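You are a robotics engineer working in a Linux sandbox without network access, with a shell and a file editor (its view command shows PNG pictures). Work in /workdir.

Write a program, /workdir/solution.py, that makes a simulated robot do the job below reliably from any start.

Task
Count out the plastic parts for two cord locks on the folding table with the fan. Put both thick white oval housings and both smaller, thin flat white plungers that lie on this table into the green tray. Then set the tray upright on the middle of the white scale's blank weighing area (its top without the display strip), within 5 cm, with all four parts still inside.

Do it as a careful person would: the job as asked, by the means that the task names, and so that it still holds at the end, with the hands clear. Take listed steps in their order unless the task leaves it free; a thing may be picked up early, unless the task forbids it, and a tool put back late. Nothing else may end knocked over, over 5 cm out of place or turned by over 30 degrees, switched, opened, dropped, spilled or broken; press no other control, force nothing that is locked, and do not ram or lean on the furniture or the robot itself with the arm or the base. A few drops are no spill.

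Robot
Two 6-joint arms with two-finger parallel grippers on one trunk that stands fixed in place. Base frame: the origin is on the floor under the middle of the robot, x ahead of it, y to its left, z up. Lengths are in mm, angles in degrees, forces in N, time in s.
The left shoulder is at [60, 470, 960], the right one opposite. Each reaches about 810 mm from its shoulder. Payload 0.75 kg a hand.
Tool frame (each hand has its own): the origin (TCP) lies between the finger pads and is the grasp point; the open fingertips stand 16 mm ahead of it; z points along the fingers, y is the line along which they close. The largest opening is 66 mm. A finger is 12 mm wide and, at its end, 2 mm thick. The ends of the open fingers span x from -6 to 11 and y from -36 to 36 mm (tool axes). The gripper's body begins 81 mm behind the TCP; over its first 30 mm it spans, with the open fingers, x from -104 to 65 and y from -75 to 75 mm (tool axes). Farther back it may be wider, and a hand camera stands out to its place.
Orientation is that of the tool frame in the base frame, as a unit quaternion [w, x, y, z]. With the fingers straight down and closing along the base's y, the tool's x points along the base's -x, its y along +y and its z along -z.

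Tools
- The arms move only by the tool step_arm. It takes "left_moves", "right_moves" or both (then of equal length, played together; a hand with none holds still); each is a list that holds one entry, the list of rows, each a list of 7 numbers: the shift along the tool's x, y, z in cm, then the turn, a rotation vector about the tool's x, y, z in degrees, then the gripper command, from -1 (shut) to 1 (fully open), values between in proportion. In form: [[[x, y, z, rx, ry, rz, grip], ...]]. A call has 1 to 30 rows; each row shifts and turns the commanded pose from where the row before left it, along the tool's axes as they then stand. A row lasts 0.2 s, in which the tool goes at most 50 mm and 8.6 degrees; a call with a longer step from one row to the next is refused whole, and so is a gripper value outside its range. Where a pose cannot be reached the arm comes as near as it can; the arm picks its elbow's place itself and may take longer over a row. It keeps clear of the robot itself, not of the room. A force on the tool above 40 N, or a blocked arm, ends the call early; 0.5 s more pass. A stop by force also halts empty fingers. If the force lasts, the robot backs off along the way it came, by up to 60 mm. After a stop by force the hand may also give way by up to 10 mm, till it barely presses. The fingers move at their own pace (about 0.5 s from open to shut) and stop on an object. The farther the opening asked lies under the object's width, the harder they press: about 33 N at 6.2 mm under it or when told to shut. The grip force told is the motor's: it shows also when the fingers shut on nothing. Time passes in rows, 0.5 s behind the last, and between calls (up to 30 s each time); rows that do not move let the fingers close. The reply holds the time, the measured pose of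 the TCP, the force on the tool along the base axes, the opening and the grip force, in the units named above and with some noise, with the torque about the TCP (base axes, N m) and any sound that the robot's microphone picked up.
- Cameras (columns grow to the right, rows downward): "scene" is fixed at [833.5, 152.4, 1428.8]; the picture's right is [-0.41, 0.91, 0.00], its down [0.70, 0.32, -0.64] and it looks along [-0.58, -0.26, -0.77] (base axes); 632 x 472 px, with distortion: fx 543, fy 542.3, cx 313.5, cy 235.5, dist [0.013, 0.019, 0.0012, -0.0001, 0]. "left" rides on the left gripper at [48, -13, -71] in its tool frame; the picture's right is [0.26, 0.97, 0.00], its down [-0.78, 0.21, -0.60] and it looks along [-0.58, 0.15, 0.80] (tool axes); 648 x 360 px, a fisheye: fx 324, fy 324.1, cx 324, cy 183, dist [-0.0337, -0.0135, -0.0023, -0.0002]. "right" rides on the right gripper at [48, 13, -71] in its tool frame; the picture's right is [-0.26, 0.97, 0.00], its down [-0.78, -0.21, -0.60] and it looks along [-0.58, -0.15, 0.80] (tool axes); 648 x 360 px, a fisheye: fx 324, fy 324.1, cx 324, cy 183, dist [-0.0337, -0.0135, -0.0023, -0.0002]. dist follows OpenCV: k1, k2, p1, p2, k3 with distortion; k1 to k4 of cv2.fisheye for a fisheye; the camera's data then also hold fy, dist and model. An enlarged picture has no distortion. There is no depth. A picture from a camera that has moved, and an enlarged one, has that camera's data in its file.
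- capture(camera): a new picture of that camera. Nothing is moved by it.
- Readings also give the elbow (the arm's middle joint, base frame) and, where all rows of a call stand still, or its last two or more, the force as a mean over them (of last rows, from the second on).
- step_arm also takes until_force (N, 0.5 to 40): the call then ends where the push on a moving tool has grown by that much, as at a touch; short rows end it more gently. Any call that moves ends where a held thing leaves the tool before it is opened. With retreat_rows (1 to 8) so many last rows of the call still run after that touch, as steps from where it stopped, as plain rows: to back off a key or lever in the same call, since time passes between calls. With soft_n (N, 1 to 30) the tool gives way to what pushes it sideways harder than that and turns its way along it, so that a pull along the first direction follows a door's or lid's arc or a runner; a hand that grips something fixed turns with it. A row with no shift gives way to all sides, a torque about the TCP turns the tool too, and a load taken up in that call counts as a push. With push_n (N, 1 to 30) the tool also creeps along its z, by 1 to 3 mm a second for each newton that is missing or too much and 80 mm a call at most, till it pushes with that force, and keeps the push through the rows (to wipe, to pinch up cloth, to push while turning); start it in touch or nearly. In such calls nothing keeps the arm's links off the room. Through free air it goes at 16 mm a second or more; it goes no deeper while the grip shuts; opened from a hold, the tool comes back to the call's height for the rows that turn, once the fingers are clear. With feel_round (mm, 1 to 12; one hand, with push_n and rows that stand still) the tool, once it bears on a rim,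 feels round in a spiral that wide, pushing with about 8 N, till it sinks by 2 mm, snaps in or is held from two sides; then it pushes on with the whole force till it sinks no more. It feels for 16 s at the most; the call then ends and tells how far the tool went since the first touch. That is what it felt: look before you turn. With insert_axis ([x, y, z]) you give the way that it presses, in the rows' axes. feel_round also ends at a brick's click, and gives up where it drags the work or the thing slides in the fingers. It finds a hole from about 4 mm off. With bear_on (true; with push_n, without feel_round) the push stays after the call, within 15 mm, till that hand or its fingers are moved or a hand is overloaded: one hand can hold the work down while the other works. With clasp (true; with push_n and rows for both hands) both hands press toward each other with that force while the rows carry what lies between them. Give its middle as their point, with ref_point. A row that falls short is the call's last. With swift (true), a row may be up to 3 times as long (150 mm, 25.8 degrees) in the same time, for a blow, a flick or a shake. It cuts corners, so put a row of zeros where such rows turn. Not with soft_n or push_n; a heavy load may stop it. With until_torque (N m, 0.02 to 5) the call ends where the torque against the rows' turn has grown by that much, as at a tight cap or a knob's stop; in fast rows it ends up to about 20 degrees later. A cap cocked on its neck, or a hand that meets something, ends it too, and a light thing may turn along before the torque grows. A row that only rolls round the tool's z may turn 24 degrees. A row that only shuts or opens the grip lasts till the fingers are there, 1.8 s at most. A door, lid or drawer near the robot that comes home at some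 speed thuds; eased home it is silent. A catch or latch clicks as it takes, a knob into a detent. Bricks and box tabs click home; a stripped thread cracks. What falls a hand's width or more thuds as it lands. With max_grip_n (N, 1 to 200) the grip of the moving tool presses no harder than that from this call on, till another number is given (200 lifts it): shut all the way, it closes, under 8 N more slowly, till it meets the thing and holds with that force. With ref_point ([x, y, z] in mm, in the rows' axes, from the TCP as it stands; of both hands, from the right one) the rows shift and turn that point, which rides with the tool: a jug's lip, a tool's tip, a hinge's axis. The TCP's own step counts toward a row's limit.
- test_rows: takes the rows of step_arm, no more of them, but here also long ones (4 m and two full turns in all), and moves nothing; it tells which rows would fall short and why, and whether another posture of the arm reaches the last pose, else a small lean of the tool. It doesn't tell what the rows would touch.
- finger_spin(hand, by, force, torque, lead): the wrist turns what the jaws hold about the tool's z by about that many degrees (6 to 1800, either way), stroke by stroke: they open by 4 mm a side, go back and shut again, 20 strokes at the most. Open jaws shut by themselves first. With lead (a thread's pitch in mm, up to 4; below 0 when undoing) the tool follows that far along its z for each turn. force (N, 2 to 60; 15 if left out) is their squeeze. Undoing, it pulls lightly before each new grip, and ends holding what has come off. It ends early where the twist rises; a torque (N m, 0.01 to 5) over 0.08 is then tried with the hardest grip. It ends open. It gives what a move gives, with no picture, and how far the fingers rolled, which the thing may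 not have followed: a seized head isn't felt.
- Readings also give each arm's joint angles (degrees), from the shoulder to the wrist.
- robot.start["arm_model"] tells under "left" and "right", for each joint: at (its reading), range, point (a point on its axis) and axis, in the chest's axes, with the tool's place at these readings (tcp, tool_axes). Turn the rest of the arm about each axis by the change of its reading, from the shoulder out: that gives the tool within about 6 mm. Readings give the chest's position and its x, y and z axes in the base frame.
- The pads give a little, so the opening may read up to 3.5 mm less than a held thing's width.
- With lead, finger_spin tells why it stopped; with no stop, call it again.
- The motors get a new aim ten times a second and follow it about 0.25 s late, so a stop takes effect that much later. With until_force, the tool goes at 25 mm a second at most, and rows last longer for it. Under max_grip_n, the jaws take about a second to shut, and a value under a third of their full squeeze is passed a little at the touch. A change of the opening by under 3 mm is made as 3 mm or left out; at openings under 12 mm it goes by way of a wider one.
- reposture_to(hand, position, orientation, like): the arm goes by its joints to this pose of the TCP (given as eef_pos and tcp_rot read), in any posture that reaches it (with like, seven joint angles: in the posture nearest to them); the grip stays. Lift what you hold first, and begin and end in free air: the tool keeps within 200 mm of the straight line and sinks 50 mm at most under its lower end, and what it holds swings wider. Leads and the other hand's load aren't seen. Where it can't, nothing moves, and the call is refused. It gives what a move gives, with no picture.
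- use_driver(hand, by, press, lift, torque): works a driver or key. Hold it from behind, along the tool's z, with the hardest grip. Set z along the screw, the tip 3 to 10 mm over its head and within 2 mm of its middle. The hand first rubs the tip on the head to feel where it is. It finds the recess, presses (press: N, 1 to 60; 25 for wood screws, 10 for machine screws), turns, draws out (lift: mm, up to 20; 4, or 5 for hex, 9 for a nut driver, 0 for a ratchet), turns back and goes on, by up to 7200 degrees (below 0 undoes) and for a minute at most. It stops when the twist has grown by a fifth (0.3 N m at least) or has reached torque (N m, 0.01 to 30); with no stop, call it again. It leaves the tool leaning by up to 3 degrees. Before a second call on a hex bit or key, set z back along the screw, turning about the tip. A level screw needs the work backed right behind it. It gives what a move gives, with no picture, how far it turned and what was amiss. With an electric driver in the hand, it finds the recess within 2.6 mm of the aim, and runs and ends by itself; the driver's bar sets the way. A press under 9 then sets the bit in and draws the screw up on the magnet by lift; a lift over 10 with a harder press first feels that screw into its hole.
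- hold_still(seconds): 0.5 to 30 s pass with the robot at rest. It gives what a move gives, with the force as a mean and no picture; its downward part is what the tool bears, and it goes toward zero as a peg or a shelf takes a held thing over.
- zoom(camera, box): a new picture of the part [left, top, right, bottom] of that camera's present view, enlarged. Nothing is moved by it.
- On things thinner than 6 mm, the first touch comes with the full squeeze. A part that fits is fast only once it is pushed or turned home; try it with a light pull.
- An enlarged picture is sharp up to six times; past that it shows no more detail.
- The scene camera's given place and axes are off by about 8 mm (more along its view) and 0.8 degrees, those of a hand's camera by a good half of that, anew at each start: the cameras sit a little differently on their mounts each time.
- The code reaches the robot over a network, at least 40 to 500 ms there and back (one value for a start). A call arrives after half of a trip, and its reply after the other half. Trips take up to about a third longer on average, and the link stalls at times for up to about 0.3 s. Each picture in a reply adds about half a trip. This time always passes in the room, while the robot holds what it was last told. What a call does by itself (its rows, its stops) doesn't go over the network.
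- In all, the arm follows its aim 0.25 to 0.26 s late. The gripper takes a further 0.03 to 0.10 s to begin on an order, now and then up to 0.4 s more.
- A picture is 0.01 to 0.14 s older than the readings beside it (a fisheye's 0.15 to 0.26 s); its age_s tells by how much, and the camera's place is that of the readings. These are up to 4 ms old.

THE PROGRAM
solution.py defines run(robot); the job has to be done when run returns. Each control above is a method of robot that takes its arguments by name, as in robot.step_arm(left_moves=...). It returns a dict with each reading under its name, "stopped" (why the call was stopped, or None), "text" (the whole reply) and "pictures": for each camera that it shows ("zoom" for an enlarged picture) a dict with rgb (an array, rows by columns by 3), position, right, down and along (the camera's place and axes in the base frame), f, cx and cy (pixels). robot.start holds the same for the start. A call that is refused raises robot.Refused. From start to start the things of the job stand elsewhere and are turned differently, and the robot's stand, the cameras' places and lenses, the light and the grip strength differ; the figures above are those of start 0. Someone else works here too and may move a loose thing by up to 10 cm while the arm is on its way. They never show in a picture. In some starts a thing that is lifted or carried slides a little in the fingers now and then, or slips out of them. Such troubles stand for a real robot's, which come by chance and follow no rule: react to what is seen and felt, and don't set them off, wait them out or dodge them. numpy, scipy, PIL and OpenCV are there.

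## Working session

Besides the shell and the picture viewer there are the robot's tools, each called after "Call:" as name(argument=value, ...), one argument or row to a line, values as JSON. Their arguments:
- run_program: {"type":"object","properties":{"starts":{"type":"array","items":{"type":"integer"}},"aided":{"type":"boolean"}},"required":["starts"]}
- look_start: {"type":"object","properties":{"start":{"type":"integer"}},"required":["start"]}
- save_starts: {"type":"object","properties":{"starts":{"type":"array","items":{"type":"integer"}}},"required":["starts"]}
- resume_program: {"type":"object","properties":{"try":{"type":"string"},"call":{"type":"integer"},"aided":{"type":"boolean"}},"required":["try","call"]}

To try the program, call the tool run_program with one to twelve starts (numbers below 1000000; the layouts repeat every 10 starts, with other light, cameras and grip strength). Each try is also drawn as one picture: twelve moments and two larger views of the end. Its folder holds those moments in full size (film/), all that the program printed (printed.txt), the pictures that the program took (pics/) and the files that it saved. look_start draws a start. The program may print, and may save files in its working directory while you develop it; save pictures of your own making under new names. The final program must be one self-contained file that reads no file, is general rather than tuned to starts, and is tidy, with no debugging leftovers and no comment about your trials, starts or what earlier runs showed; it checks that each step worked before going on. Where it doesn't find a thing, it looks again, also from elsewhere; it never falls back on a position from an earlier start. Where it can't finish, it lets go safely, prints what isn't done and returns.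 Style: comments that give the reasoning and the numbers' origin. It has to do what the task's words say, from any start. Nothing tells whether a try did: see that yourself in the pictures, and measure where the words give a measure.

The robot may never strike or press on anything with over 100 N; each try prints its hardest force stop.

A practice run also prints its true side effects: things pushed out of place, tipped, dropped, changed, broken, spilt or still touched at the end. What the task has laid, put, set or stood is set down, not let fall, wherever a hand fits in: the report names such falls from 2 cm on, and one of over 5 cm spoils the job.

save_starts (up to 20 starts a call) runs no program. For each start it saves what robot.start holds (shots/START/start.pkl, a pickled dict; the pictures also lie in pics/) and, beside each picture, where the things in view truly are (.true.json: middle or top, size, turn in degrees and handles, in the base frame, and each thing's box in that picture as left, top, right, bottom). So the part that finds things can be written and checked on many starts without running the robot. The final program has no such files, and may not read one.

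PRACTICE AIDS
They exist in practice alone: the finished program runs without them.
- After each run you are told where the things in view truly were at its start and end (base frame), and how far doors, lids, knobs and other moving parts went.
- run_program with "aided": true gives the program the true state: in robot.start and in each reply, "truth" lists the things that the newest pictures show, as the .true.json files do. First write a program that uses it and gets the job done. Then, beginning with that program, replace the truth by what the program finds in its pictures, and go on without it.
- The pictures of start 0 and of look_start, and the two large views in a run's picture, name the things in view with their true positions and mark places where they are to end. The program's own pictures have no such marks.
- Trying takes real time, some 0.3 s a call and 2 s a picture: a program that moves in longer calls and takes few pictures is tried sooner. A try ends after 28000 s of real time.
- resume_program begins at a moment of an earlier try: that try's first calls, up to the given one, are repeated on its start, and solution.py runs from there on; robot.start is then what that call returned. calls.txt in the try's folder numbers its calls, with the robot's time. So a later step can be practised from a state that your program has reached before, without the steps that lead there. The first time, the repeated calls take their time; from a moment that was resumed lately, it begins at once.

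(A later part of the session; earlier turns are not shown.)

```bash
cd /workdir; cmp dev/clean.py solution.py && echo same; sed -n 1,480p solution.py
```

```text
same
"""Put two cord-lock housings and two plungers into the green tray, then set the tray on the scale.

The job runs in rounds. Each round looks into the tray and does the next thing that is missing, so a
part that slipped or a thing that someone moved is met as it is seen. The scene camera only tells
roughly where things are. All aiming is done with the working hand's camera and from close by, where
the few degrees of error in the arm's readings come to a millimetre or two. Heights are felt.

Lengths are in mm and angles in degrees, in the base frame unless a comment says "tool".
"""
import itertools
from collections import Counter
from copy import copy
from dataclasses import dataclass, replace
from functools import cached_property, lru_cache

import cv2
import numpy as np
from scipy import ndimage
from scipy.optimize import least_squares
from scipy.spatial.transform import Rotation

X, Y, Z = np.eye(3)


class Setback(Exception):
    """A step did not work; the next round looks afresh."""


# ------------------------------------------------------------------------------------ the things

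@dataclass(frozen=True)
class Shape:
    """A rounded rectangle with a height. Its length lies along the thing's own x."""
    name: str
    length: float
    width: float
    corner: float
    height: float
    sections: tuple = ((0, 0),)   # depths under the top, each with the outline's inset there


# The things' own measures. The table's height is only a first guess: every grasp feels for it.
TABLE_Z = 700.0
HOUSING = Shape("housing", 24, 16, 7, 8, ((0, 2.2), (1.2, 0.7), (4, 0), (6.8, 0.7)))
PLUNGER = Shape("plunger", 17.5, 12, 2, 3.5, ((0, 0), (3.2, 0)))
ON_EDGE = Shape("housing on its edge", 23, 8, 3, 15, ((0, 0), (4, 0), (8, 0), (12, 0.5)))
TRAY = Shape("tray", 140, 110, 17, 35, ((0, 0), (3, 0), (17, 5), (25, 6), (33, 7)))
SCALE = Shape("scale", 220, 170, 20, 18, ((0, 2.5),))   # its x points away from the display strip
BUTTON = Shape("tare button", 20, 20, 10, 22)
FAN = Shape("fan", 212, 212, 106, 10)                   # the edge of its round foot
POST = Shape("beaker", 60, 60, 30, 110)                 # a piece of a standing thing such as the beaker
WANTED = {HOUSING: 2, PLUNGER: 2}
LYING = (HOUSING, PLUNGER)
HOLE_PITCH, HOLE_RADIUS = 10.0, 2.3           # the two cord holes of either part
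PLUNGER_HOLES_OFF_AXIS = 2.2
TRAY_FLOOR = 3.0                              # above its underside
TRAY_FLANGE, TRAY_WALL = 6.0, 9.0             # from the rim's outer edge to the wall's top, and to its foot
BLANK_MIDDLE = (18.0, 0.0)                    # the display strip takes 36 mm of the scale's length
TARE_BUTTON = (-86.0, -55.0)
FAN_HEAD_HEIGHT, FAN_HEAD_RADIUS = 265, 142   # a ball round guard and motor, whichever way they face

# The part of the table's plane that is searched: all that the arms reach, and the fan behind it.
FIELD_MIDDLE, FIELD_HALF = np.array([530.0, -50.0]), np.array([370.0, 550.0])


def turn(axis, angle):
    return Rotation.from_rotvec(np.asarray(axis) * angle, degrees=True).as_matrix()


def wrap(angle, period=360.0):
    return (angle + period / 2) % period - period / 2


def norm(vectors):
    return np.linalg.norm(vectors, axis=-1)


def bearing(vector):
    return np.degrees(np.arctan2(vector[1], vector[0]))


def toward(angle):
    return np.array([np.cos(np.radians(angle)), np.sin(np.radians(angle))])


def ramp(value, zero, one):
    """0 at `zero`, 1 at `one`, linear in between and level beyond."""
    return np.clip((value - zero) / (one - zero), 0, 1)


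@dataclass(eq=False, frozen=True)
class Thing:
    shape: Shape
    xy: np.ndarray
    yaw: float = 0.0
    base: float = TABLE_Z
    score: float = 0.0

    @property
    def top(self):
        return self.base + self.shape.height

    @property
    def foot(self):
        return np.append(self.xy, self.base)

    @cached_property
    def axes(self):
        return np.c_[toward(self.yaw), toward(self.yaw + 90)]

    def at(self, own_xy):
        return self.xy + np.asarray(own_xy) @ self.axes.T

    def own(self, points):
        return (points[..., :2] - self.xy) @ self.axes

    def beside(self, points):
        """Distance of points from the outline, seen from above; negative inside."""
        shape = self.shape
        q = np.abs(self.own(points)) - [shape.length / 2 - shape.corner, shape.width / 2 - shape.corner]
        return norm(np.maximum(q, 0)) + np.minimum(q.max(-1), 0) - shape.corner

    def gap(self, points):
        """Least distance of a hand's points from the thing.

        The tray counts as hollow only if both fingertips are inside it, or the fingers might shut on its wall.
        """
        beside = self.beside(points)
        if self.shape is TRAY and beside[points[:, 2] < points[:, 2].min() + 1].max() < -TRAY_WALL:
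            beside = np.maximum(beside, -TRAY_FLANGE - 1 - beside)
        return np.maximum(beside, points[:, 2] - self.top).min()

    def outlines_from(self, eye, xy):
        """`beside` for each section as it appears from the eye, for points in the plane of the top."""
        slopes = (xy - eye[:2]) / (eye[2] - self.top)
        return np.array([self.beside(xy + depth * slopes) + inset for depth, inset in self.shape.sections])


# ---------------------------------------------------------------------------------------- seeing

def grid(middle, half, step):
    """Points round `middle`, indexed [row along y, column along x]."""
    nx, ny = np.ceil(np.broadcast_to(half, 2) / step).astype(int)
    return middle + step * np.stack(np.meshgrid(np.arange(-nx, nx + 1), np.arange(-ny, ny + 1)), -1)


def disc(radius):
    return cv2.getStructuringElement(cv2.MORPH_ELLIPSE, (2 * radius + 1, 2 * radius + 1))


def correlate(layer, kernel):
    return cv2.filter2D(layer, -1, kernel.astype(np.float32), borderType=cv2.BORDER_CONSTANT)


class View:
    """One picture with its camera. `shift` corrects the camera's stated place."""

    def __init__(self, picture, shift=0.0):
        self.rgb = cv2.GaussianBlur(np.asarray(picture["rgb"], np.float32), (0, 0), 0.8)
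        self.position = np.asarray(picture["position"], float) + shift
        self.axes = np.array([picture["right"], picture["down"], picture["along"]], float).T
        self.focal = np.array([picture["f"], picture.get("fy", picture["f"])])
        self.centre = np.array([picture["cx"], picture["cy"]])
        self.fisheye = picture.get("model") == "fisheye"
        self.dist = picture.get("dist", np.zeros(5))

    def project(self, points):
        """Pixels of points, by OpenCV's lens models; far outside for what lies over 75 degrees off axis."""
        x, y, z = np.moveaxis((points - self.position) @ self.axes, -1, 0)
        r = np.hypot(x, y) + 1e-9
        angle = np.minimum(np.arctan2(r, z), 1.31)
        if self.fisheye:
            gain = angle * np.polyval([*self.dist[::-1], 1], angle ** 2) / r
            u, v = x * gain, y * gain
        else:
            k1, k2, p1, p2, k3 = self.dist
            x, y = x * np.tan(angle) / r, y * np.tan(angle) / r
            r2 = x * x + y * y
            gain = np.polyval([k3, k2, k1, 1], r2)
            u = x * gain + 2 * p1 * x * y + p2 * (r2 + 2 * x * x)
            v = y * gain + 2 * p2 * x * y + p1 * (r2 + 2 * y * y)
        return np.where((angle < 1.31)[..., None], np.stack([u, v], -1) * self.focal + self.centre, -1e4)

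    def from_above(self, layer, xy, z):
        """A layer of the picture laid out on the grid `xy` in the plane at height z; 0 where unseen."""
        pixels = self.project(np.dstack([xy, np.full(xy.shape[:2], z)])).astype(np.float32)
        return cv2.remap(layer.astype(np.float32), pixels, None, cv2.INTER_LINEAR)

    def box_round(self, point, radius):
        """The zoom box that holds a level circle round the point; None if that is out of view."""
        angles = np.radians(np.arange(0, 360, 30))
        pixels = self.project(point + radius * np.c_[np.cos(angles), np.sin(angles), 0 * angles])
        size = self.rgb.shape[1::-1]
        low, high = np.clip(pixels.min(0), 0, size), np.clip(pixels.max(0), 0, size)
        return [int(v) for v in (*low, *high)] if (high - low).min() >= 16 else None

    def free_of(self, bodies):
        """The pixels that lie inside the lens's circle and beside the convex bodies."""
        free = cv2.circle(np.zeros(self.value.shape, np.uint8), self.centre.astype(int), int(self.focal[0]), 1, -1)
        for body in bodies:
            cv2.fillConvexPoly(free, cv2.convexHull(self.project(body).astype(np.int32)), 0)
        return cv2.erode(free, disc(4), borderValue=0)

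    def moved_by(self, motion):
        view = copy(self)
        view.position, view.axes = motion.of(self.position), motion.R @ self.axes
        return view

    # Colours are judged by ratios, and brightness against the picture's own, as exposure and cast vary.

    @cached_property
    def value(self):
        return self.rgb.max(2) + 1

    @cached_property
    def brightness(self):
        return self.value / np.percentile(self.value, 90)

    @cached_property
    def paleness(self):
        """The weakest channel: high for white alone, low for yellow, green and the black robot."""
        return self.rgb.min(2)

    @cached_property
    def yellowness(self):
        """About 0.5 on the table, 0.2 where it is overexposed, and near 0 on white."""
        return (self.rgb[..., :2].min(2) - self.rgb[..., 2]) / self.value

    @cached_property
    def green(self):
        """Glare turns the tray's rim cyan, so blue may be as strong as green."""
        r, g, b = np.moveaxis(self.rgb, 2, 0) / self.value
        return ramp(g - r, 0.06, 0.16) * ramp(g - b, -0.03, 0.01) * ramp(self.brightness, 0.12, 0.22)

    @cached_property
    def table(self):
        r, g, _ = np.moveaxis(self.rgb, 2, 0) / self.value
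        return ramp(self.yellowness, 0.12, 0.2) * ramp(g - r, 0.1, 0.02) * ramp(self.brightness, 0.3, 0.45)

    @cached_property
    def white(self):
        return (ramp(self.yellowness, 0.18, 0.1) * ramp(self.paleness / self.value, 0.58, 0.7)
                * ramp(self.brightness, 0.5, 0.68) * (1 - self.green))

    def colours_of(self, shape):
        """The layer that shows a large thing, and the one that shows what may lie round it."""
        return (self.green, self.table + self.white) if shape is TRAY else (self.white, self.table)

    def whiter_than_ground(self, middle, z):
        """The blue that a pixel has beyond the share which the ground round `middle` has.

        Yellow and green are both poor in blue, so this holds in glare and in shadow.
        """
        blue, rest = self.rgb[..., 2], self.rgb[..., :2].max(2) + 1
        share, lit = (self.from_above(layer, grid(middle, 28, 1.5), z) for layer in (blue / rest, self.value))
        ground = np.percentile(np.append(share[(lit > 100) & (share < 0.9)], 0), 70)
        ground = np.clip(ground + 0.03, 0.5, 0.85)
        return np.clip((blue - ground * rest) / (1 - ground), 0, blue)


def find_outline(view, guess, half, turning=45, apart_from=None):
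    """The tray, the scale or the fan's foot, within `half` of the guessed place and `turning` of its turn.

    The score is about the share of the outline that shows the thing's colour inside and not outside.
    What the black robot hides counts neither way, so a partly hidden thing is still placed rightly. It
    might fit as well crosswise, which is why a thing that is known is not sought a quarter turn off.
    """
    shape, best = guess.shape, guess
    reach = np.hypot(shape.length, shape.width) / 2 + shape.height + 15
    # A few degrees of camera error stretch a picture by some per cent, hence the bands' widths.
    for step, band, span in ((6, 18, half), (3, 10, 24), (1.5, shape.length / 25, 6)):
        xy = grid(best.xy, span + reach, step)
        inner, outer = (view.from_above(layer, xy, best.top) for layer in view.colours_of(shape))
        allowed = ((np.abs(xy - best.xy) <= span) & (np.abs(xy - guess.xy) <= half)).all(-1)
        if apart_from:
            allowed &= apart_from.beside(xy) > shape.width / 3
        # Where only one straight edge shows, a faint pull toward the guess settles the place along it.
        bias = np.where(allowed, -0.01 * norm((xy - guess.xy) / half), -9)
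        yaws = guess.yaw + np.arange(-turning, turning + 1, 7.5) if step > 2 else best.yaw + np.arange(-6, 7, 1.5)
        tried = []
        for yaw in yaws if turning else [guess.yaw]:
            d = replace(best, yaw=yaw).outlines_from(view.position, grid(best.xy, reach, step)).min(0)
            edge = -np.sign(d) * ramp(np.abs(d), 0, 0.4 * band) * ramp(np.abs(d), 1.5 * band, 0.6 * band)
            inside, outside, body = (k / k.sum() for k in (edge.clip(0), (-edge).clip(0), d < -band))
            # Both colours have to show, and no table may show through the thing.
            score = (np.sqrt((correlate(inner, inside) * correlate(outer, outside)).clip(0))
                     - 0.5 * correlate(inner, outside) - correlate(outer, 0.5 * inside + body) + bias)
            i = np.unravel_index(np.argmax(score), score.shape)
            tried.append(replace(guess, xy=xy[i], yaw=yaw, score=float(score[i])))
        best = max(tried, key=lambda thing: thing.score)
    return best


def traded_area(before, after, thing):
    """The area in which the thing's colour and the table's have changed places between two views."""
    xy = grid(thing.xy, thing.shape.length, 2)
    (own, table), (own_now, table_now) = (
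        [view.from_above(layer, xy, thing.top) > 0.7 for layer in (view.colours_of(thing.shape)[0], view.table)]
        for view in (before, after))
    # The opening takes away the seams that blur leaves along edges.
    return 4 * ndimage.binary_opening((own & table_now | table & own_now) & (thing.beside(xy) < 40)).sum()


def face_scale(view, scale):
    """The scale with its x pointing away from the display, or None if the dark tare button isn't seen."""
    xy = grid(scale.xy, 140, 1.5)
    pale = view.from_above(view.paleness, xy, scale.top)
    # The button is 19 mm across and has white all round it, which a fingertip in front of the scale has not.
    around = cv2.erode(pale, disc(12) - np.pad(disc(10), 2))
    spots = (around - correlate(pale, disc(5) / disc(5).sum())) / (pale.max() + 1)
    ways = [scale, replace(scale, yaw=scale.yaw + 180)]
    darkness = [spots[norm(xy - way.at(TARE_BUTTON)) < 12].max() for way in ways]
    return ways[int(np.argmax(darkness))] if max(darkness) > max(0.15, 2 * min(darkness)) else None


def find_table(views, xy):
    """How far inside the table's edge each point of a 4 mm grid lies; small things on it count as table."""
    bare = np.any([view.from_above(view.table * (view.yellowness > 0.3), xy, TABLE_Z) > 0.5 for view in views], 0)
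    top = ndimage.binary_fill_holes(cv2.morphologyEx(bare.astype(np.uint8), cv2.MORPH_CLOSE, disc(15)))
    return 4 * ndimage.distance_transform_edt(top)


def find_posts(views, xy, open_table):
    """Where white things stand up from the open table.

    From its foot to 90 mm up such a place looks white in some steep view (in a flat one the table's own
    glare would too), and no view shows the table through it.
    """
    standing, empty = np.zeros((2, *xy.shape[:2]), bool)
    for view in views:
        whitish = (view.paleness > 0.55 * view.value) & (view.brightness > 0.4) & (view.yellowness < 0.22)
        whitish = ndimage.binary_fill_holes(whitish & (view.green < 0.5))
        column = np.all([view.from_above(whitish, xy, TABLE_Z + h) > 0.5 for h in (20, 45, 70, 90)], 0)
        standing |= ndimage.binary_erosion(column, disc(2)) & (norm(xy - view.position[:2]) < 300)
        empty |= ndimage.binary_erosion(view.from_above(view.table, xy, TABLE_Z + 50) > 0.5, disc(2))
    places = xy[standing & open_table & ~empty]
    return [Thing(POST, place) for place in 20.0 * np.unique(np.round(places / 20), axis=0)]


def find_specks(view):
    """Pale spots of about a part's size with table round them, likeliest first."""
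    xy = grid(FIELD_MIDDLE, FIELD_HALF, 2)
    pale, table, bright = (view.from_above(layer, xy, TABLE_Z + 4)
                           for layer in (view.paleness, view.table, view.brightness))
    # The top hat keeps what is under 40 mm across, so a part stands out even against the scale's edge.
    raised = cv2.morphologyEx(pale, cv2.MORPH_TOPHAT, disc(10))
    mask = (raised > np.maximum(30, 0.45 * cv2.dilate(raised, disc(6)))) & (bright > 0.4)
    labels, _ = ndimage.label(cv2.morphologyEx(mask.astype(np.uint8), cv2.MORPH_CLOSE, disc(1)))
    specks = []
    for number, cut in enumerate(ndimage.find_objects(labels), 1):
        extent = 2 * max(c.stop - c.start for c in cut)
        cut = tuple(slice(max(c.start - 7, 0), c.stop + 7) for c in cut)
        blob = (labels[cut] == number).astype(np.uint8)
        area = 4 * blob.sum()
        # From half a plunger up to three parts that touch.
        if 70 <= area <= 1500 and extent <= 80:
            on_table = table[cut][cv2.dilate(blob, disc(6)) > cv2.dilate(blob, disc(2))].mean()
            if on_table > 0.35:
                likeness = on_table * min(area, 250) * raised[cut][blob > 0].mean()
                specks.append((likeness, xy[cut][blob > 0].mean(0)))
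    return [place for _, place in sorted(specks, key=lambda speck: -speck[0])]


def part_template(part, eye, step):
    """A part's whiteness from the eye, drawn in the plane of its top, and the mask of what is compared."""
    xy = grid(part.xy, 20, step)
    outlines = part.outlines_from(eye, xy)
    # The lower half lies in shade.
    whole, lit = outlines.min(0), outlines[:len(outlines) // 2].min(0)
    picture = 0.5 * ramp(whole, 0.5, -0.5) + 0.5 * ramp(lit, 0.5, -0.5)
    for side in (-0.5, 0.5) if part.shape in LYING else ():
        hole = part.at([side * HOLE_PITCH, PLUNGER_HOLES_OFF_AXIS * (part.shape is PLUNGER)])
        picture -= 0.7 * ramp(norm(xy - hole) - HOLE_RADIUS, 0.5, -0.5)
    return picture, (whole < 2.0).astype(float)


def find_parts(view, shapes, middle, half, base=TABLE_Z, least=0.68):
    """The parts within `half` of `middle`, best first, by normalised correlation with their pictures."""
    step, white = 0.5, view.whiter_than_ground(middle, base)

    def match(shape, xy, yaws):
        pale = view.from_above(white, xy, base + shape.height) - 100
        scores = []
        for yaw in yaws:
            picture, mask = part_template(Thing(shape, middle, yaw, base), view.position, step)
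            mask /= mask.sum()
            picture -= (picture * mask).sum()
            # The added 10 grey levels of spread keep grain on an even ground from matching.
            spread = correlate(pale * pale, mask) - correlate(pale, mask) ** 2 + 10 ** 2
            scores.append(correlate(pale, picture * mask) / np.sqrt(spread * (picture ** 2 * mask).sum()))
        return np.max(scores, 0), yaws[np.argmax(scores, 0)]

    def stands_free(part):
        """On its edge a housing shows no holes, so any pale streak fits; it needs bare ground all round."""
        around = grid(part.xy, 40, 1)
        beside = part.outlines_from(view.position, around).min(0)
        ground = view.green if base > TABLE_Z else view.table
        return view.from_above(ground, around, part.top)[(beside > 3) & (beside < 9)].mean() > 0.6

    candidates = []
    xy = grid(middle, half + 16, step)
    for shape in shapes:
        score, yaw = match(shape, xy, np.arange(0, 360 if shape is PLUNGER else 180, 15.0))
        peaks = (score == ndimage.maximum_filter(score, 13)) & (score > least - 0.1)
        for i in zip(*np.nonzero(peaks & (np.abs(xy - middle) <= half).all(-1))):
            near = grid(xy[i], 22, step)
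            fine, fine_yaw = match(shape, near, yaw[i] + np.arange(-10, 11, 2.0))
            j = np.unravel_index(np.argmax(fine * (norm(near - xy[i]) <= 2)), fine.shape)
            candidates.append(Thing(shape, near[j], fine_yaw[j], base, float(fine[j])))
    parts = []
    for part in sorted(candidates, key=lambda thing: -thing.score):
        if (part.score > least and all(other.beside(part.xy) > 4 for other in parts)
                and (part.shape in LYING or stands_free(part))):
            parts.append(part)
    return parts


# -------------------------------------------------------------------------------------- the arms

UPPER_ARM, FOREARM, HAND = 305.9, 300.0, 199.7   # link lengths, from the arm model
MAX_STRETCH = 570.0   # shoulder to wrist; from 585 of the 606 mm on, friction reads as the 40 N that stop a call
OPEN = 66.0
FULL_GRIP, PART_GRIP = 200.0, 10.0               # N; a hard squeeze could shoot a rounded part away
# The tray's 0.4 N, 65 mm out, pry the 20 mm pads apart with 2.5 N. If it tips in the fingers, a hard
# squeeze would snap it level and fling the parts out; under 8 N the fingers close slowly.
TRAY_GRIP = 6.0
TIP_Z, TIP_X = 16.0, (0.4, 10.5)                 # tool: the edge in which a finger ends
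TIP = np.array([5.5, 0.0, TIP_Z])                # tool: midway between those two edges
FINGERS_DOWN = np.diag([-1.0, 1.0, -1.0])
BENCH_X, BENCH_Z = 181.0, 833.0                  # front and top of the bench that the arms stand on

# By friction and weight, waist, shoulder and elbow stop short of their command by SAG + FRICTION
# when they last turned left or down, and by SAG - FRICTION otherwise (command less reading).
SAG, FRICTION = np.array([0.0, -0.27, -0.07]), np.array([0.12, 1.0, 0.4])


def attitude(heading, lean=0.0, roll=0.0):
    """Tool axes with the fingers down and the camera facing along `heading`.

    A lean points the fingers that way too and keeps both tips level; a roll tips them toward the tool's -y.
    """
    return turn(Z, heading) @ FINGERS_DOWN @ turn(X, roll) @ turn(Y, -lean)


def lean_of(R):
    return -np.degrees(np.arcsin(R[2, 0]))


@lru_cache
def hand_points(opening):
    """Tool: points on the hand's surface."""
    # A finger is a wedge that widens and thickens from its tip; `h` is the way back from there.
    points = [(x, side * (opening / 2 + y), TIP_Z - h)
              for h in (0, 4, 8, 14, 20, 27, 34, 42, 52, 65, 80) for side in (-1, 1)
              for x in np.linspace(TIP_X[0] - 1 - 0.33 * h, TIP_X[1] + 1 + 0.25 * h, 3)
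              for y in (0, min(2 + 0.42 * h, 28))]
    for low, high, counts in (((-25, -80, -112), (25, 80, -70), (2, 7, 2)),       # finger rail
                              ((35, -28, -90), (66, 28, -58), (2, 3, 2)),         # camera
                              ((-112, -28, -145), (-45, 28, -78), (3, 3, 2)),     # bracket opposite it
                              ((-32, -32, -235), (32, 32, -130), (3, 3, 4))):     # wrist
        points += itertools.product(*map(np.linspace, low, high, counts))
    return np.array(points)


@dataclass(eq=False)
class Pose:
    p: np.ndarray
    R: np.ndarray

    @classmethod
    def putting(cls, tool_point, place, R):
        return cls(np.asarray(place, float) - R @ tool_point, R)

    def of(self, tool_points):
        return self.p + tool_points @ self.R.T

    def shifted(self, shift):
        return Pose(self.p + shift, self.R)

    def angle_to(self, other):
```

```bash
cd /workdir; sed -n 481,960p solution.py
```

```text
        return np.degrees(Rotation.from_matrix(self.R.T @ other.R).magnitude())


def find_mount_error(view, pose, opening):
    """Tool: how far a hand's camera sits from its stated place, and the share of edges that agree.

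    The fingers are in every picture and their shape is known, so the shift is sought that lays their
    edges on the steps from dark to light.
    """
    points, normals = [], []
    for side in (-1, 1):
        near, far = (np.array([x, side * opening / 2, TIP_Z]) for x in TIP_X[::-1])
        outer = near + [0, side * 1.7, 0]
        inside = view.project(pose.of(near + [2, side * 3, -18]))
        for a, b in ((near, far), (far, far + [-6, side * 1.3, -24]), (outer, outer + [4.8, side * 10, -24])):
            line = pose.of(np.linspace(a, b, 10)[1:-1])
            first, last = view.project(line[[0, -1]])
            normal = (last - first)[::-1] * [1, -1] / norm(last - first)
            points += list(line)
            normals += [normal * np.sign(normal @ (first - inside))] * len(line)
    points, normals = np.array(points), np.array(normals)
    shift = np.zeros(3)
    for span, step, pixels in ((24, 2, 5), (4, 0.8, 2.5), (1.2, 0.3, 1.2)):
        steps = np.arange(-span, span + step / 2, step)
        shifts = shift + np.array(list(itertools.product(steps, repeat=3)))
        uv = view.project(points - (shifts @ pose.R.T)[:, None])
        value = cv2.GaussianBlur(view.value, (0, 0), pixels / 2)
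        light, dark = (cv2.remap(value, (uv + way * pixels * normals).astype(np.float32), None,
                                 cv2.INTER_LINEAR, borderMode=cv2.BORDER_REPLICATE) for way in (1, -1))
        rise = (light - dark) / value.max()
        best = np.argmax((np.sign(rise) * np.sqrt(np.abs(rise))).mean(1))
        shift = shifts[best]
    return shift, float(np.mean(rise[best] > 0.08))


def fit_outline(view, pose, opening, guess):
    """The tray or the scale as placed from the fingertips, and the motion that mends views from that pose.

    A hand is tilted some degrees and raised some millimetres from its reading, which in a slanting view
    stretches a thing by up to a sixth. Its size is known, so these errors are fitted along with its place.
    The thing is None unless a tenth of its outline shows where it should, beyond twice what shows elsewhere.
    """
    unseen = None, Pose(np.zeros(3), np.eye(3))
    hand, step = hand_points(round(opening)), 1.5
    covers = [hand[(side * hand[:, 1] > 0) & (hand[:, 2] > -40)] for side in (-1, 1)]
    if opening < 30:   # the part between the fingers
        covers.append(TIP + list(itertools.product((-15, 15), (-12, 12), (-10, 4))))
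    xy = grid(guess.xy, guess.shape.length, step)
    beside = guess.outlines_from(view.position, xy).min(0)
    free, own = (view.from_above(layer, xy, guess.top) > 0.5
                 for layer in (view.free_of(map(pose.of, covers)), view.colours_of(guess.shape)[0]))
    # The opening takes away what is no wider than a part.
    own = free * cv2.morphologyEx((own & (beside < 35) | ~free).astype(np.uint8), cv2.MORPH_OPEN, disc(7))
    if own[beside < -20].sum() <= 0.5 * free[beside < -20].sum():
        return unseen
    # Both things are convex, so an edge that lies inside the hull belongs to something in front.
    hull = cv2.fillConvexPoly(0 * own, cv2.convexHull(cv2.findNonZero(own)), 1)
    edge = (own > cv2.erode(hull, disc(2))) & ndimage.binary_dilation(free > own) & ndimage.binary_erosion(free)
    rays = np.insert(xy[edge], 2, guess.top, axis=1) - view.position

    def outcome(errors):
        """Six errors, each in units of its usual size."""
        x, y, yaw, tilt_x, tilt_y, height = errors * [25, 25, 8, 3.5, 3.5, 6]
        thing = replace(guess, xy=guess.xy + [x, y], yaw=guess.yaw + yaw)
        motion = Pose.putting(pose.of(TIP), pose.of(TIP) + height * Z, turn([tilt_x, tilt_y, 0], 1))
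        eye, lines = motion.of(view.position), rays @ motion.R.T
        # Blur widens a thing by about a step. On a shaded outer wall its colour may end at any depth.
        gaps = thing.outlines_from(eye, eye[:2] + lines[:, :2] * (thing.top - eye[2]) / lines[:, 2:]) - step
        return thing, motion, np.minimum(gaps[0], 0) + np.maximum(gaps.min(0), 0)

    # A point's pull fades beyond `near` mm. Some ten neighbours err together by 1.5 mm, so each counts as 5.
    errors = np.zeros(6)
    for near in (12, 3):
        errors = least_squares(lambda e: np.r_[near * np.arctan(outcome(e)[2] / near) / 5, e], errors).x
    thing, motion, gaps = outcome(errors)
    score = np.where(np.abs(gaps) < 3, step, -2 * step).sum() / (2 * (guess.shape.length + guess.shape.width))
    return (replace(thing, score=score), motion) if score > 0.1 else unseen


class Arm:
    def __init__(self, robot, side):
        self.robot, self.side = robot, side
        self.shoulder = np.add(robot.start["chest position"], robot.start["arm_model"][side]["point"][1])
        self.reading = robot.start
        self.opening = OPEN            # as commanded
        self.sense = np.zeros(3)       # the way waist, shoulder and elbow last turned, -1 to 1
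        self.mount_error, self.mount_score = np.zeros(3), 0.0
        self.height_error = 0.0        # the fingertips' height reading less TABLE_Z when on the table
        self.mount = (robot.start["pictures"][side]["position"] - self.pose.p) @ self.pose.R

    @property
    def pose(self):
        quaternion = np.roll(self.reading[self.side + "_tcp_rot"], -1)
        return Pose(np.array(self.reading[self.side + "_eef_pos"]) - self.height_error * Z,
                    Rotation.from_quat(quaternion).as_matrix())

    @property
    def tip(self):
        return self.pose.of(TIP)

    @property
    def width(self):
        return self.reading[self.side + "_gripper_width"]

    @property
    def holding(self):
        """Shut on nothing the fingers read 0, on the tray's wall 2.5 mm, on a part over 10 mm."""
        return self.opening == 0 and self.width > 0.9

    # ---- geometry

    def wrist(self, pose):
        return pose.p - HAND * pose.R[:, 2]

    def stretch(self, pose):
        return norm(self.wrist(pose) - self.shoulder)

    def posture(self, pose):
        """The angles of waist, shoulder and elbow, the elbow's place, and the axis that it bends about."""
        w = self.wrist(pose) - self.shoulder
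        d = np.clip(norm(w), 50, UPPER_ARM + FOREARM - 1)
        raised = np.arctan2(w[2], norm(w[:2])) + np.arccos(
            (UPPER_ARM ** 2 + d * d - FOREARM ** 2) / (2 * UPPER_ARM * d))
        bent = np.arccos((d * d - UPPER_ARM ** 2 - FOREARM ** 2) / (2 * UPPER_ARM * FOREARM))
        ahead = np.append(w[:2] / norm(w[:2]), 0)
        elbow = self.shoulder + UPPER_ARM * (np.cos(raised) * ahead + np.sin(raised) * Z)
        return np.array([bearing(w), -np.degrees(raised), np.degrees(bent)]), elbow, np.cross(Z, ahead)

    def wrist_bend(self, pose):
        """How far the hand points down from the forearm's line."""
        _, elbow, axis = self.posture(pose)
        forearm, fingers = self.wrist(pose) - elbow, pose.R[:, 2]
        return np.degrees(np.arctan2(np.cross(forearm, fingers) @ axis, forearm @ fingers))

    def tilt_and_twist(self, pose):
        """The tool's tilt from straight down (a rotation vector), and its heading less the arm's."""
        axis = np.cross(-Z, pose.R[:, 2])
        tilt = axis / (norm(axis) + 1e-9) * np.degrees(np.arcsin(min(norm(axis), 1)))
        heading = bearing(turn(tilt, -1) @ -pose.R[:, 0])
        return tilt, wrap(heading - bearing(pose.p - self.shoulder))

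    def between(self, start, end, count):
        """Poses along a straight way, the last being `end`. The wrist never turns through its stop."""
        ends = [np.r_[pose.p, tilt, twist + bearing(pose.p - self.shoulder)]
                for pose in (start, end) for tilt, twist in [self.tilt_and_twist(pose)]]
        return [Pose(v[:3], turn(v[3:6], 1) @ attitude(v[6])) for v in np.linspace(*ends, count + 1)[1:]]

    def command_for(self, pose):
        """The command under which the soft joints come to rest at the pose."""
        _, elbow, axis = self.posture(pose)
        waist_lead, shoulder_lead, elbow_lead = SAG + FRICTION * self.sense
        for pivot, rotation in ((elbow, turn(axis, elbow_lead)), (self.shoulder, turn(axis, shoulder_lead)),
                                (self.shoulder, turn(Z, waist_lead))):
            pose = Pose(pivot + rotation @ (pose.p - pivot), rotation @ pose.R)
        return pose

    # ---- moving

    def play(self, rows, **options):
        held = self.holding
        grip = 2 * self.opening / OPEN - 1
        for i in range(0, len(rows), 30):
            moves = [[float(v) for v in (*row, grip)] for row in rows[i:i + 30]]
            self.reading = self.robot.step_arm(**{self.side + "_moves": [moves]}, **options)
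            reason = self.reading["stopped"]
            if reason:
                if "now the measured one" in reason:
                    self.sense = -SAG / FRICTION
                # Fingers that lost their load take up to a second to shut and show it.
                self.reading = self.robot.hold_still(seconds=1.5)
                raise Setback(reason)
        if held and not self.holding:
            raise Setback("the fingers are shut on nothing")

    def move(self, *goals, pace=22.0, settle=1):
        """Go straight from the measured pose through the goals, `pace` mm a row.

        Starting from the measured pose makes each move mend the error of the one before. A joint that
        turns back adds up to 26 mm and 3 degrees to a row, which leaves 22 mm and 5 degrees of its limits.
        The last, still row lets the arm rest before a picture, which is up to 0.26 s old.
        """
        pose, rows = self.pose, []
        if self.stretch(goals[-1]) > max(MAX_STRETCH, self.stretch(pose)) + 10:
            raise Setback(f"the {self.side} arm would have to stretch too far")
        command, angles = self.command_for(pose), self.posture(pose)[0]
        for goal in goals:
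            turning = 8 * pose.angle_to(self.between(pose, goal, 8)[0])
            count = int(max(norm(goal.p - pose.p) / pace, turning / 5)) + 1
            for pose in self.between(pose, goal, count):
                last, last_angles, angles = command, angles, self.posture(pose)[0]
                self.sense = np.clip(self.sense + (angles - last_angles) / 0.3, -1, 1)
                command = self.command_for(pose)
                rows.append([*(last.R.T @ (command.p - last.p) / 10),
                             *Rotation.from_matrix(last.R.T @ command.R).as_rotvec(degrees=True)])
        self.play(rows + [np.zeros(6)] * settle)
        # Friction and sag alone leave the hand up to about 15 mm off.
        if norm(self.pose.p - pose.p) > 25:
            raise Setback(f"the {self.side} hand did not get where it was sent")

    def steer(self, *goals, alarm=lambda: False):
        """Go in legs of 30 mm or 15 degrees, so that a load which has little room under it keeps its height.

        If the alarm is raised after a leg, the hand backs off and False is returned. It goes up and only a
        little way back, as the load may have ridden over what it met.
        """
        for goal in goals:
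            legs = int(max(norm(goal.p - self.pose.p) / 30, goal.angle_to(self.pose) / 15)) + 1
            for pose in self.between(self.pose, goal, legs):
                leg = pose.of(TIP) - self.tip
                self.move(pose, pace=12, settle=0)
                if alarm():
                    self.move(self.pose.shifted(8 * Z - leg / 4), pace=12, settle=0)
                    return False
        return True

    def rise_to(self, tip_z, pace=22.0):
        """Straight up until the fingertips read this height, which has to be so before going sideways."""
        for _ in range(7):
            if self.tip[2] > tip_z - 2.5:
                return
            self.move(self.pose.shifted((tip_z - self.tip[2]) * Z), pace=pace, settle=0)
        raise Setback(f"the {self.side} hand does not rise")

    def grip(self, opening, **limit):
        """Four rows and the 0.5 s after them cover the fingers' slowest way and their latest start."""
        self.opening = float(np.clip(opening, 0, OPEN))
        self.play([np.zeros(6)] * 4, **limit)

    def ease_to(self, goal, back):
        """Come to the goal from the direction `back`. If something is in the way, back off and return False.

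        A blocked step of 8 mm presses with about 6 N, too little to make the tray jump. A free one gains
        4 mm or more, except for the first, which friction may swallow.
        """
        ways = [(self.pose.p - goal.p) @ back]
        while ways[-1] > 3 and (len(ways) < 3 or ways[-2] - ways[-1] > 2):
            self.move(goal.shifted(max(ways[-1] - 8, 0) * back), pace=6, settle=0)
            ways.append((self.pose.p - goal.p) @ back)
        if ways[-1] > 7:
            self.move(self.pose.shifted(20 * back), pace=10, settle=0)
        return ways[-1] <= 7

    def lower_to_touch(self, expected):
        """Lower the fingertips toward the expected place in 2 mm steps until the hand no longer follows.

        The force reading is mostly friction, but the height stops dead at a touch. Friction alone may
        hold the arm for a step, so two are asked for, and up to five the earlier it stops. They press with
        10 N at most, which is then eased.
        """
        heights, steps = [self.tip[2]], 5
        while len(heights) <= steps or np.ptp(heights[-1 - steps:]) > 0.7:
            if heights[-1] < TABLE_Z - 15:
                raise Setback("nothing was felt where the table should be")
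            sideways = np.clip(0.5 * (expected - self.tip)[:2], -1, 1)
            self.move(self.pose.shifted(np.append(sideways, -2)), settle=0)
            heights.append(self.tip[2])
            steps = 2 + int(3 * ramp(heights[-1] - expected[2], 0, 9))
        self.play([[*(self.pose.R.T @ Z * (2 * steps - 1) / 10), 0, 0, 0]])

    def feel_table(self):
        """With the fingers standing on the table, mend the height readings by it."""
        error = min(self.pose.of(np.array([x, 0, TIP_Z]))[2] for x in TIP_X) - TABLE_Z
        # The readings err by some millimetres; more than that is the height of the scale or the tray.
        if error > 14:
            raise Setback("the fingers stand on something other than the table")
        self.height_error += error

    def forget_table(self):
        """The error that was felt belongs to that posture; in another it may as well have the opposite sign."""
        self.height_error = 0.0

    # ---- looking

    def sight(self, distance):
        """Tool: a point on the camera's line of sight that passes just beyond the fingertips' middle."""
        eye = self.mount + self.mount_error
        line = TIP + 8 * Z - eye
        return eye + distance * line / norm(line)

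    def view_of(self, picture):
        return View(picture, self.pose.R @ self.mount_error - self.height_error * Z)

    def look(self):
        picture = self.robot.capture(camera=self.side)["pictures"][self.side]
        if self.mount_score < 0.95 and self.width > 60:
            error, score = find_mount_error(View(picture, -self.height_error * Z), self.pose, self.width)
            if score > max(self.mount_score, 0.6):
                self.mount_error, self.mount_score = error, score
        return self.view_of(picture)

    def zoom(self, box):
        return self.view_of(self.robot.zoom(camera=self.side, box=box)["pictures"]["zoom"])

    def fit(self, view, guess):
        return fit_outline(view, self.pose, self.width, guess)


class SceneCamera:
    def __init__(self, robot):
        self.robot = robot

    def look(self):
        return View(self.robot.capture(camera="scene")["pictures"]["scene"])

    def zoom(self, box):
        return View(self.robot.zoom(camera="scene", box=box)["pictures"]["zoom"])


# -------------------------------------------------------------------------------------- planning

# Choices are ranked by cost. A margin that is just kept costs 10, one that is broken FORBIDDEN.
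FORBIDDEN = 100.0
SHOULDER_Y = 470.0    # either shoulder's distance from the robot's middle
MAX_TWIST = 140.0     # the wrist rolls 175 degrees either way, and a tilt takes up some of that
# The least gap and the gap that is ample. Where there is no other way, a finger may graze a light thing.
GAPS = {HOUSING: (-2, 8), PLUNGER: (-2, 8), ON_EDGE: (-2, 8),
        TRAY: (-3, 14), SCALE: (-1, 12), BUTTON: (3, 15), FAN: (3, 35)}
FINGER_PLAY = 12.0    # opening beyond a part's width: twice the arm's error of 3 mm, on each side
WALL_OPENING = 36.0   # passes the tray's rim with about 12 mm to spare on each side
WALL_DEPTH = 23.0     # how far the fingers reach down the 32 mm wall; they stay above the parts
LEVEL_ROLL = 12.0     # holds the tray level: its wall leans out by 5 degrees, and it droops by 7 in the pads


def margin_cost(gap, least, ample):
    return 10 * ramp(gap, ample, least) ** 2 + (FORBIDDEN + least - gap) * (gap < least)


@dataclass(eq=False)
class Choice:
    cost: float
    arm: Arm
    pose: Pose
    thing: Thing = None
    span: float = 0.0      # of a part, along the line on which the fingers close
    hold: tuple = ()       # of the tray: the arguments of wall_pose


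def cheapest(choices, purpose=None):
    """The best choice that keeps all margins; None if there is none, or a setback if a purpose is named."""
    best = min((c for c in choices if c.cost < FORBIDDEN), key=lambda c: c.cost, default=None)
    if purpose and not best:
        raise Setback("there is no safe way to " + purpose)
    return best


def wall_pose(tray, wall, offset, way, lean):
    """The pose that pinches the wall facing `wall` (own axes), with the camera looking along it one `way`."""
    outward = tray.yaw + wall
    half = (TRAY.width if wall % 180 else TRAY.length) / 2 - TRAY_FLANGE
    rim = tray.xy + half * toward(outward) + offset * toward(outward + 90)
    R = attitude(outward + 90 * way, lean, -way * LEVEL_ROLL)
    return Pose.putting(TIP - WALL_DEPTH * Z, np.append(rim, tray.top), R)


def wall_look(arm, pinch):
    """The pose, turned like the pinch, that sees its place on the rim and most of the tray round it."""
    return Pose.putting(arm.sight(210), pinch.of(TIP - WALL_DEPTH * Z), pinch.R)


def rest_place(arm):
    """Above the table's near edge on the arm's own side: 100 mm over the bench, out of the other's way."""
    return np.array([265.0, np.copysign(290, arm.shoulder[1]), 950.0])


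def rest_pose(arm, watched):
    """At the rest place, with the camera turned to a point of the table."""
    def aim(pose):
        eye = pose.of(arm.sight(0))
        line = np.append(watched, TABLE_Z) - eye
        return (pose.of(arm.sight(1)) - eye) @ line / norm(line)

    return max((Pose(rest_place(arm), attitude(heading, lean))
                for heading in range(-85, 86, 5) for lean in (0, 10, 20)), key=aim)


class Room:
    """Where things are believed to be, and how a hand can move among them."""

    def __init__(self):
        self.tray = self.scale = self.fan = None
        self.posts = []
        self.places = grid(FIELD_MIDDLE, FIELD_HALF + 80, 4)
        self.inland = None   # how far inside the table's edge these places lie
        self.contents = []   # the parts in the tray
        self.nearby = []     # the parts on the table in the last close look
        self.tried = []      # the poses of all grasps so far, and of looks and ways down that failed

    def support(self, xy):
        """Height under a tray at xy. It begins to ride up where its floor reaches the scale's edge."""
        return TABLE_Z + SCALE.height * ramp(self.scale.beside(xy), TRAY.width / 2 - TRAY_WALL, 0)

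    def move_tray(self, tray):
        """Note that the tray has moved, with what lies in it."""
        old, self.tray = self.tray, tray
        self.contents = [replace(part, xy=tray.at(old.own(part.xy)), base=tray.base + TRAY_FLOOR,
                                 yaw=part.yaw + tray.yaw - old.yaw) for part in self.contents]

    def cost(self, arm, pose, opening, ignored=()):
        tilt, twist = arm.tilt_and_twist(pose)
        cost = (2 * margin_cost(MAX_STRETCH - arm.stretch(pose), 0, 45) + margin_cost(MAX_TWIST - abs(twist), 0, 50)
                + abs(twist) / 90 + (norm(tilt) / 18) ** 2)
        # Near a straight wrist the forearm would have to roll over, and the hand lags far behind meanwhile.
        cost += margin_cost(arm.wrist_bend(pose), 12, 25)
        if cost >= FORBIDDEN:
            return cost
        points = pose.of(hand_points(opening))
        button = self.scale and Thing(BUTTON, self.scale.at(TARE_BUTTON))
        for thing in (self.tray, self.scale, button, self.fan, *self.contents, *self.nearby):
            if thing and thing not in ignored:
                cost += 3 * margin_cost(thing.gap(points), *GAPS[thing.shape])
        if self.posts:
            # They are placed too roughly to forbid anything.
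            cost += 30 * ramp(min(post.gap(points) for post in self.posts), 45, -15) ** 2
        if self.fan:
            # The hand also has to come down to the pose, from 60 mm above.
            heads = self.fan.foot + (FAN_HEAD_HEIGHT - np.array([[0], [30], [60]])) * Z
            cost += 3 * margin_cost(norm(points[:, None] - heads).min() - FAN_HEAD_RADIUS, -5, 65)
        cost += margin_cost(np.maximum(points[:, 0] - BENCH_X, points[:, 2] - BENCH_Z).min(), 12, 40)
        # The other hand is at its rest place, within 125 mm of a point 80 mm above its grasp point.
        return cost + margin_cost(norm(points - rest_place(arm) * [1, -1, 1] - 80 * Z).min() - 125, 0, 50)

    def doubt(self, pose):
        """A pose that comes up again has failed before, so it gives way to other good ones."""
        return 8 * sum(norm(pose.p - other.p) < 25 and pose.angle_to(other) < 35 for other in self.tried)

    def route(self, arm, goal):
        """The goal, after a detour point if that is clearer. A load stays low, so a slip does no harm."""
        start = arm.pose
        middle = arm.between(start, goal, 2)[0]

        def cost(via):
            poses = arm.between(start, via, 5) + arm.between(via, goal, 5)
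            costs = [self.cost(arm, pose, max(arm.opening, 25)) for pose in poses]
            if arm.holding and arm.width > 6:
                # A white part that slipped onto the white scale would be hard to find again.
                costs = np.add(costs, [20 * (self.scale.beside(pose.of(TIP)) < 15) for pose in poses])
            return np.mean(costs) + norm(via.p - middle.p) / 50

        detours = itertools.product((0, -60, 60, -120), (0, -80, 80), (0,) if arm.holding else (0, 70))
        return min((middle.shifted(np.array(detour)) for detour in detours), key=cost), goal

    def looks(self, arm, point, distance):
        """Poses from which the camera sees the point between the open fingers, and past tray and scale."""
        radial = bearing(point - arm.shoulder)
        screens = [thing for thing in (self.tray, self.scale) if thing.beside(point) > -20]
        for twist, lean in itertools.product((0, -30, 30, -60, 60, -90, 90), (-10, 0, 10, 20)):
            pose = Pose.putting(arm.sight(distance), point, attitude(radial + twist, lean))
            line = pose.of(np.linspace(arm.sight(distance - 20), arm.sight(distance - 70), 6))
            hidden = sum(ramp(np.maximum(t.beside(line), line[:, 2] - t.top).min(), 20, -20) for t in screens)
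            # The camera looks forward as it is, so leaning back gives the steeper view.
            yield Choice(self.cost(arm, pose, OPEN) + lean / 8 + 40 * hidden + self.doubt(pose), arm, pose)

    def part_grasps(self, arm, part, skews=(0, -10, 10)):
        """Across or along the part. The fingers turn it straight if they come down askew."""
        shape = part.shape
        for quarter, skew, lean in itertools.product(range(4), skews, (-20, -10, 0, 10, 20, 30)):
            span = round(np.abs(toward(90 * quarter + skew)) @ [shape.width, shape.length]
                         - 2 * shape.corner * (np.abs(toward(skew)).sum() - 1))
            pose = Pose.putting(TIP, part.foot, attitude(part.yaw + 90 * quarter + skew, lean))
            # The housing's ends are round, and the plunger has its pin on a long side.
            uneven = quarter % 2 != (shape is PLUNGER)
            cost = max(self.cost(arm, pose.shifted(-back * pose.R[:, 2]), span + FINGER_PLAY, [part])
                       for back in (0, 20, 40, 60))
            # A hand that leans back would have to tip the part to reach into the tray.
            cost += 4 * uneven + (skew / 7) ** 2 + max(-lean, 0) / 8
            yield Choice(cost + self.doubt(pose), arm, pose, part, span)

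    def ways_down(self, grasp, point):
        """Poses that bring the held part to the point. It lies flat if the hand leans as it did in the grasp."""
        arm = grasp.arm
        radial, level = bearing(point - arm.shoulder), lean_of(grasp.pose.R)
        for twist, lean in itertools.product((0, -30, 30), (-10, 0, 10, 17, 24, 31)):
            pose = Pose.putting(TIP, point, attitude(radial + twist, lean))
            cost = self.cost(arm, pose, grasp.span + FINGER_PLAY, self.contents)
            yield Choice(cost + ((lean - level) / 11) ** 2 + self.doubt(pose), arm, pose)

    def part_places(self, grasp):
        """Poses that lay the part in the tray: 24 mm or more from its walls, and apart so that all show."""
        for spot in itertools.product((-36, -27, 0, 27, 36), (-22, -14, 0, 14, 22)):
            point = np.append(self.tray.at(spot), self.tray.base + TRAY_FLOOR)
```

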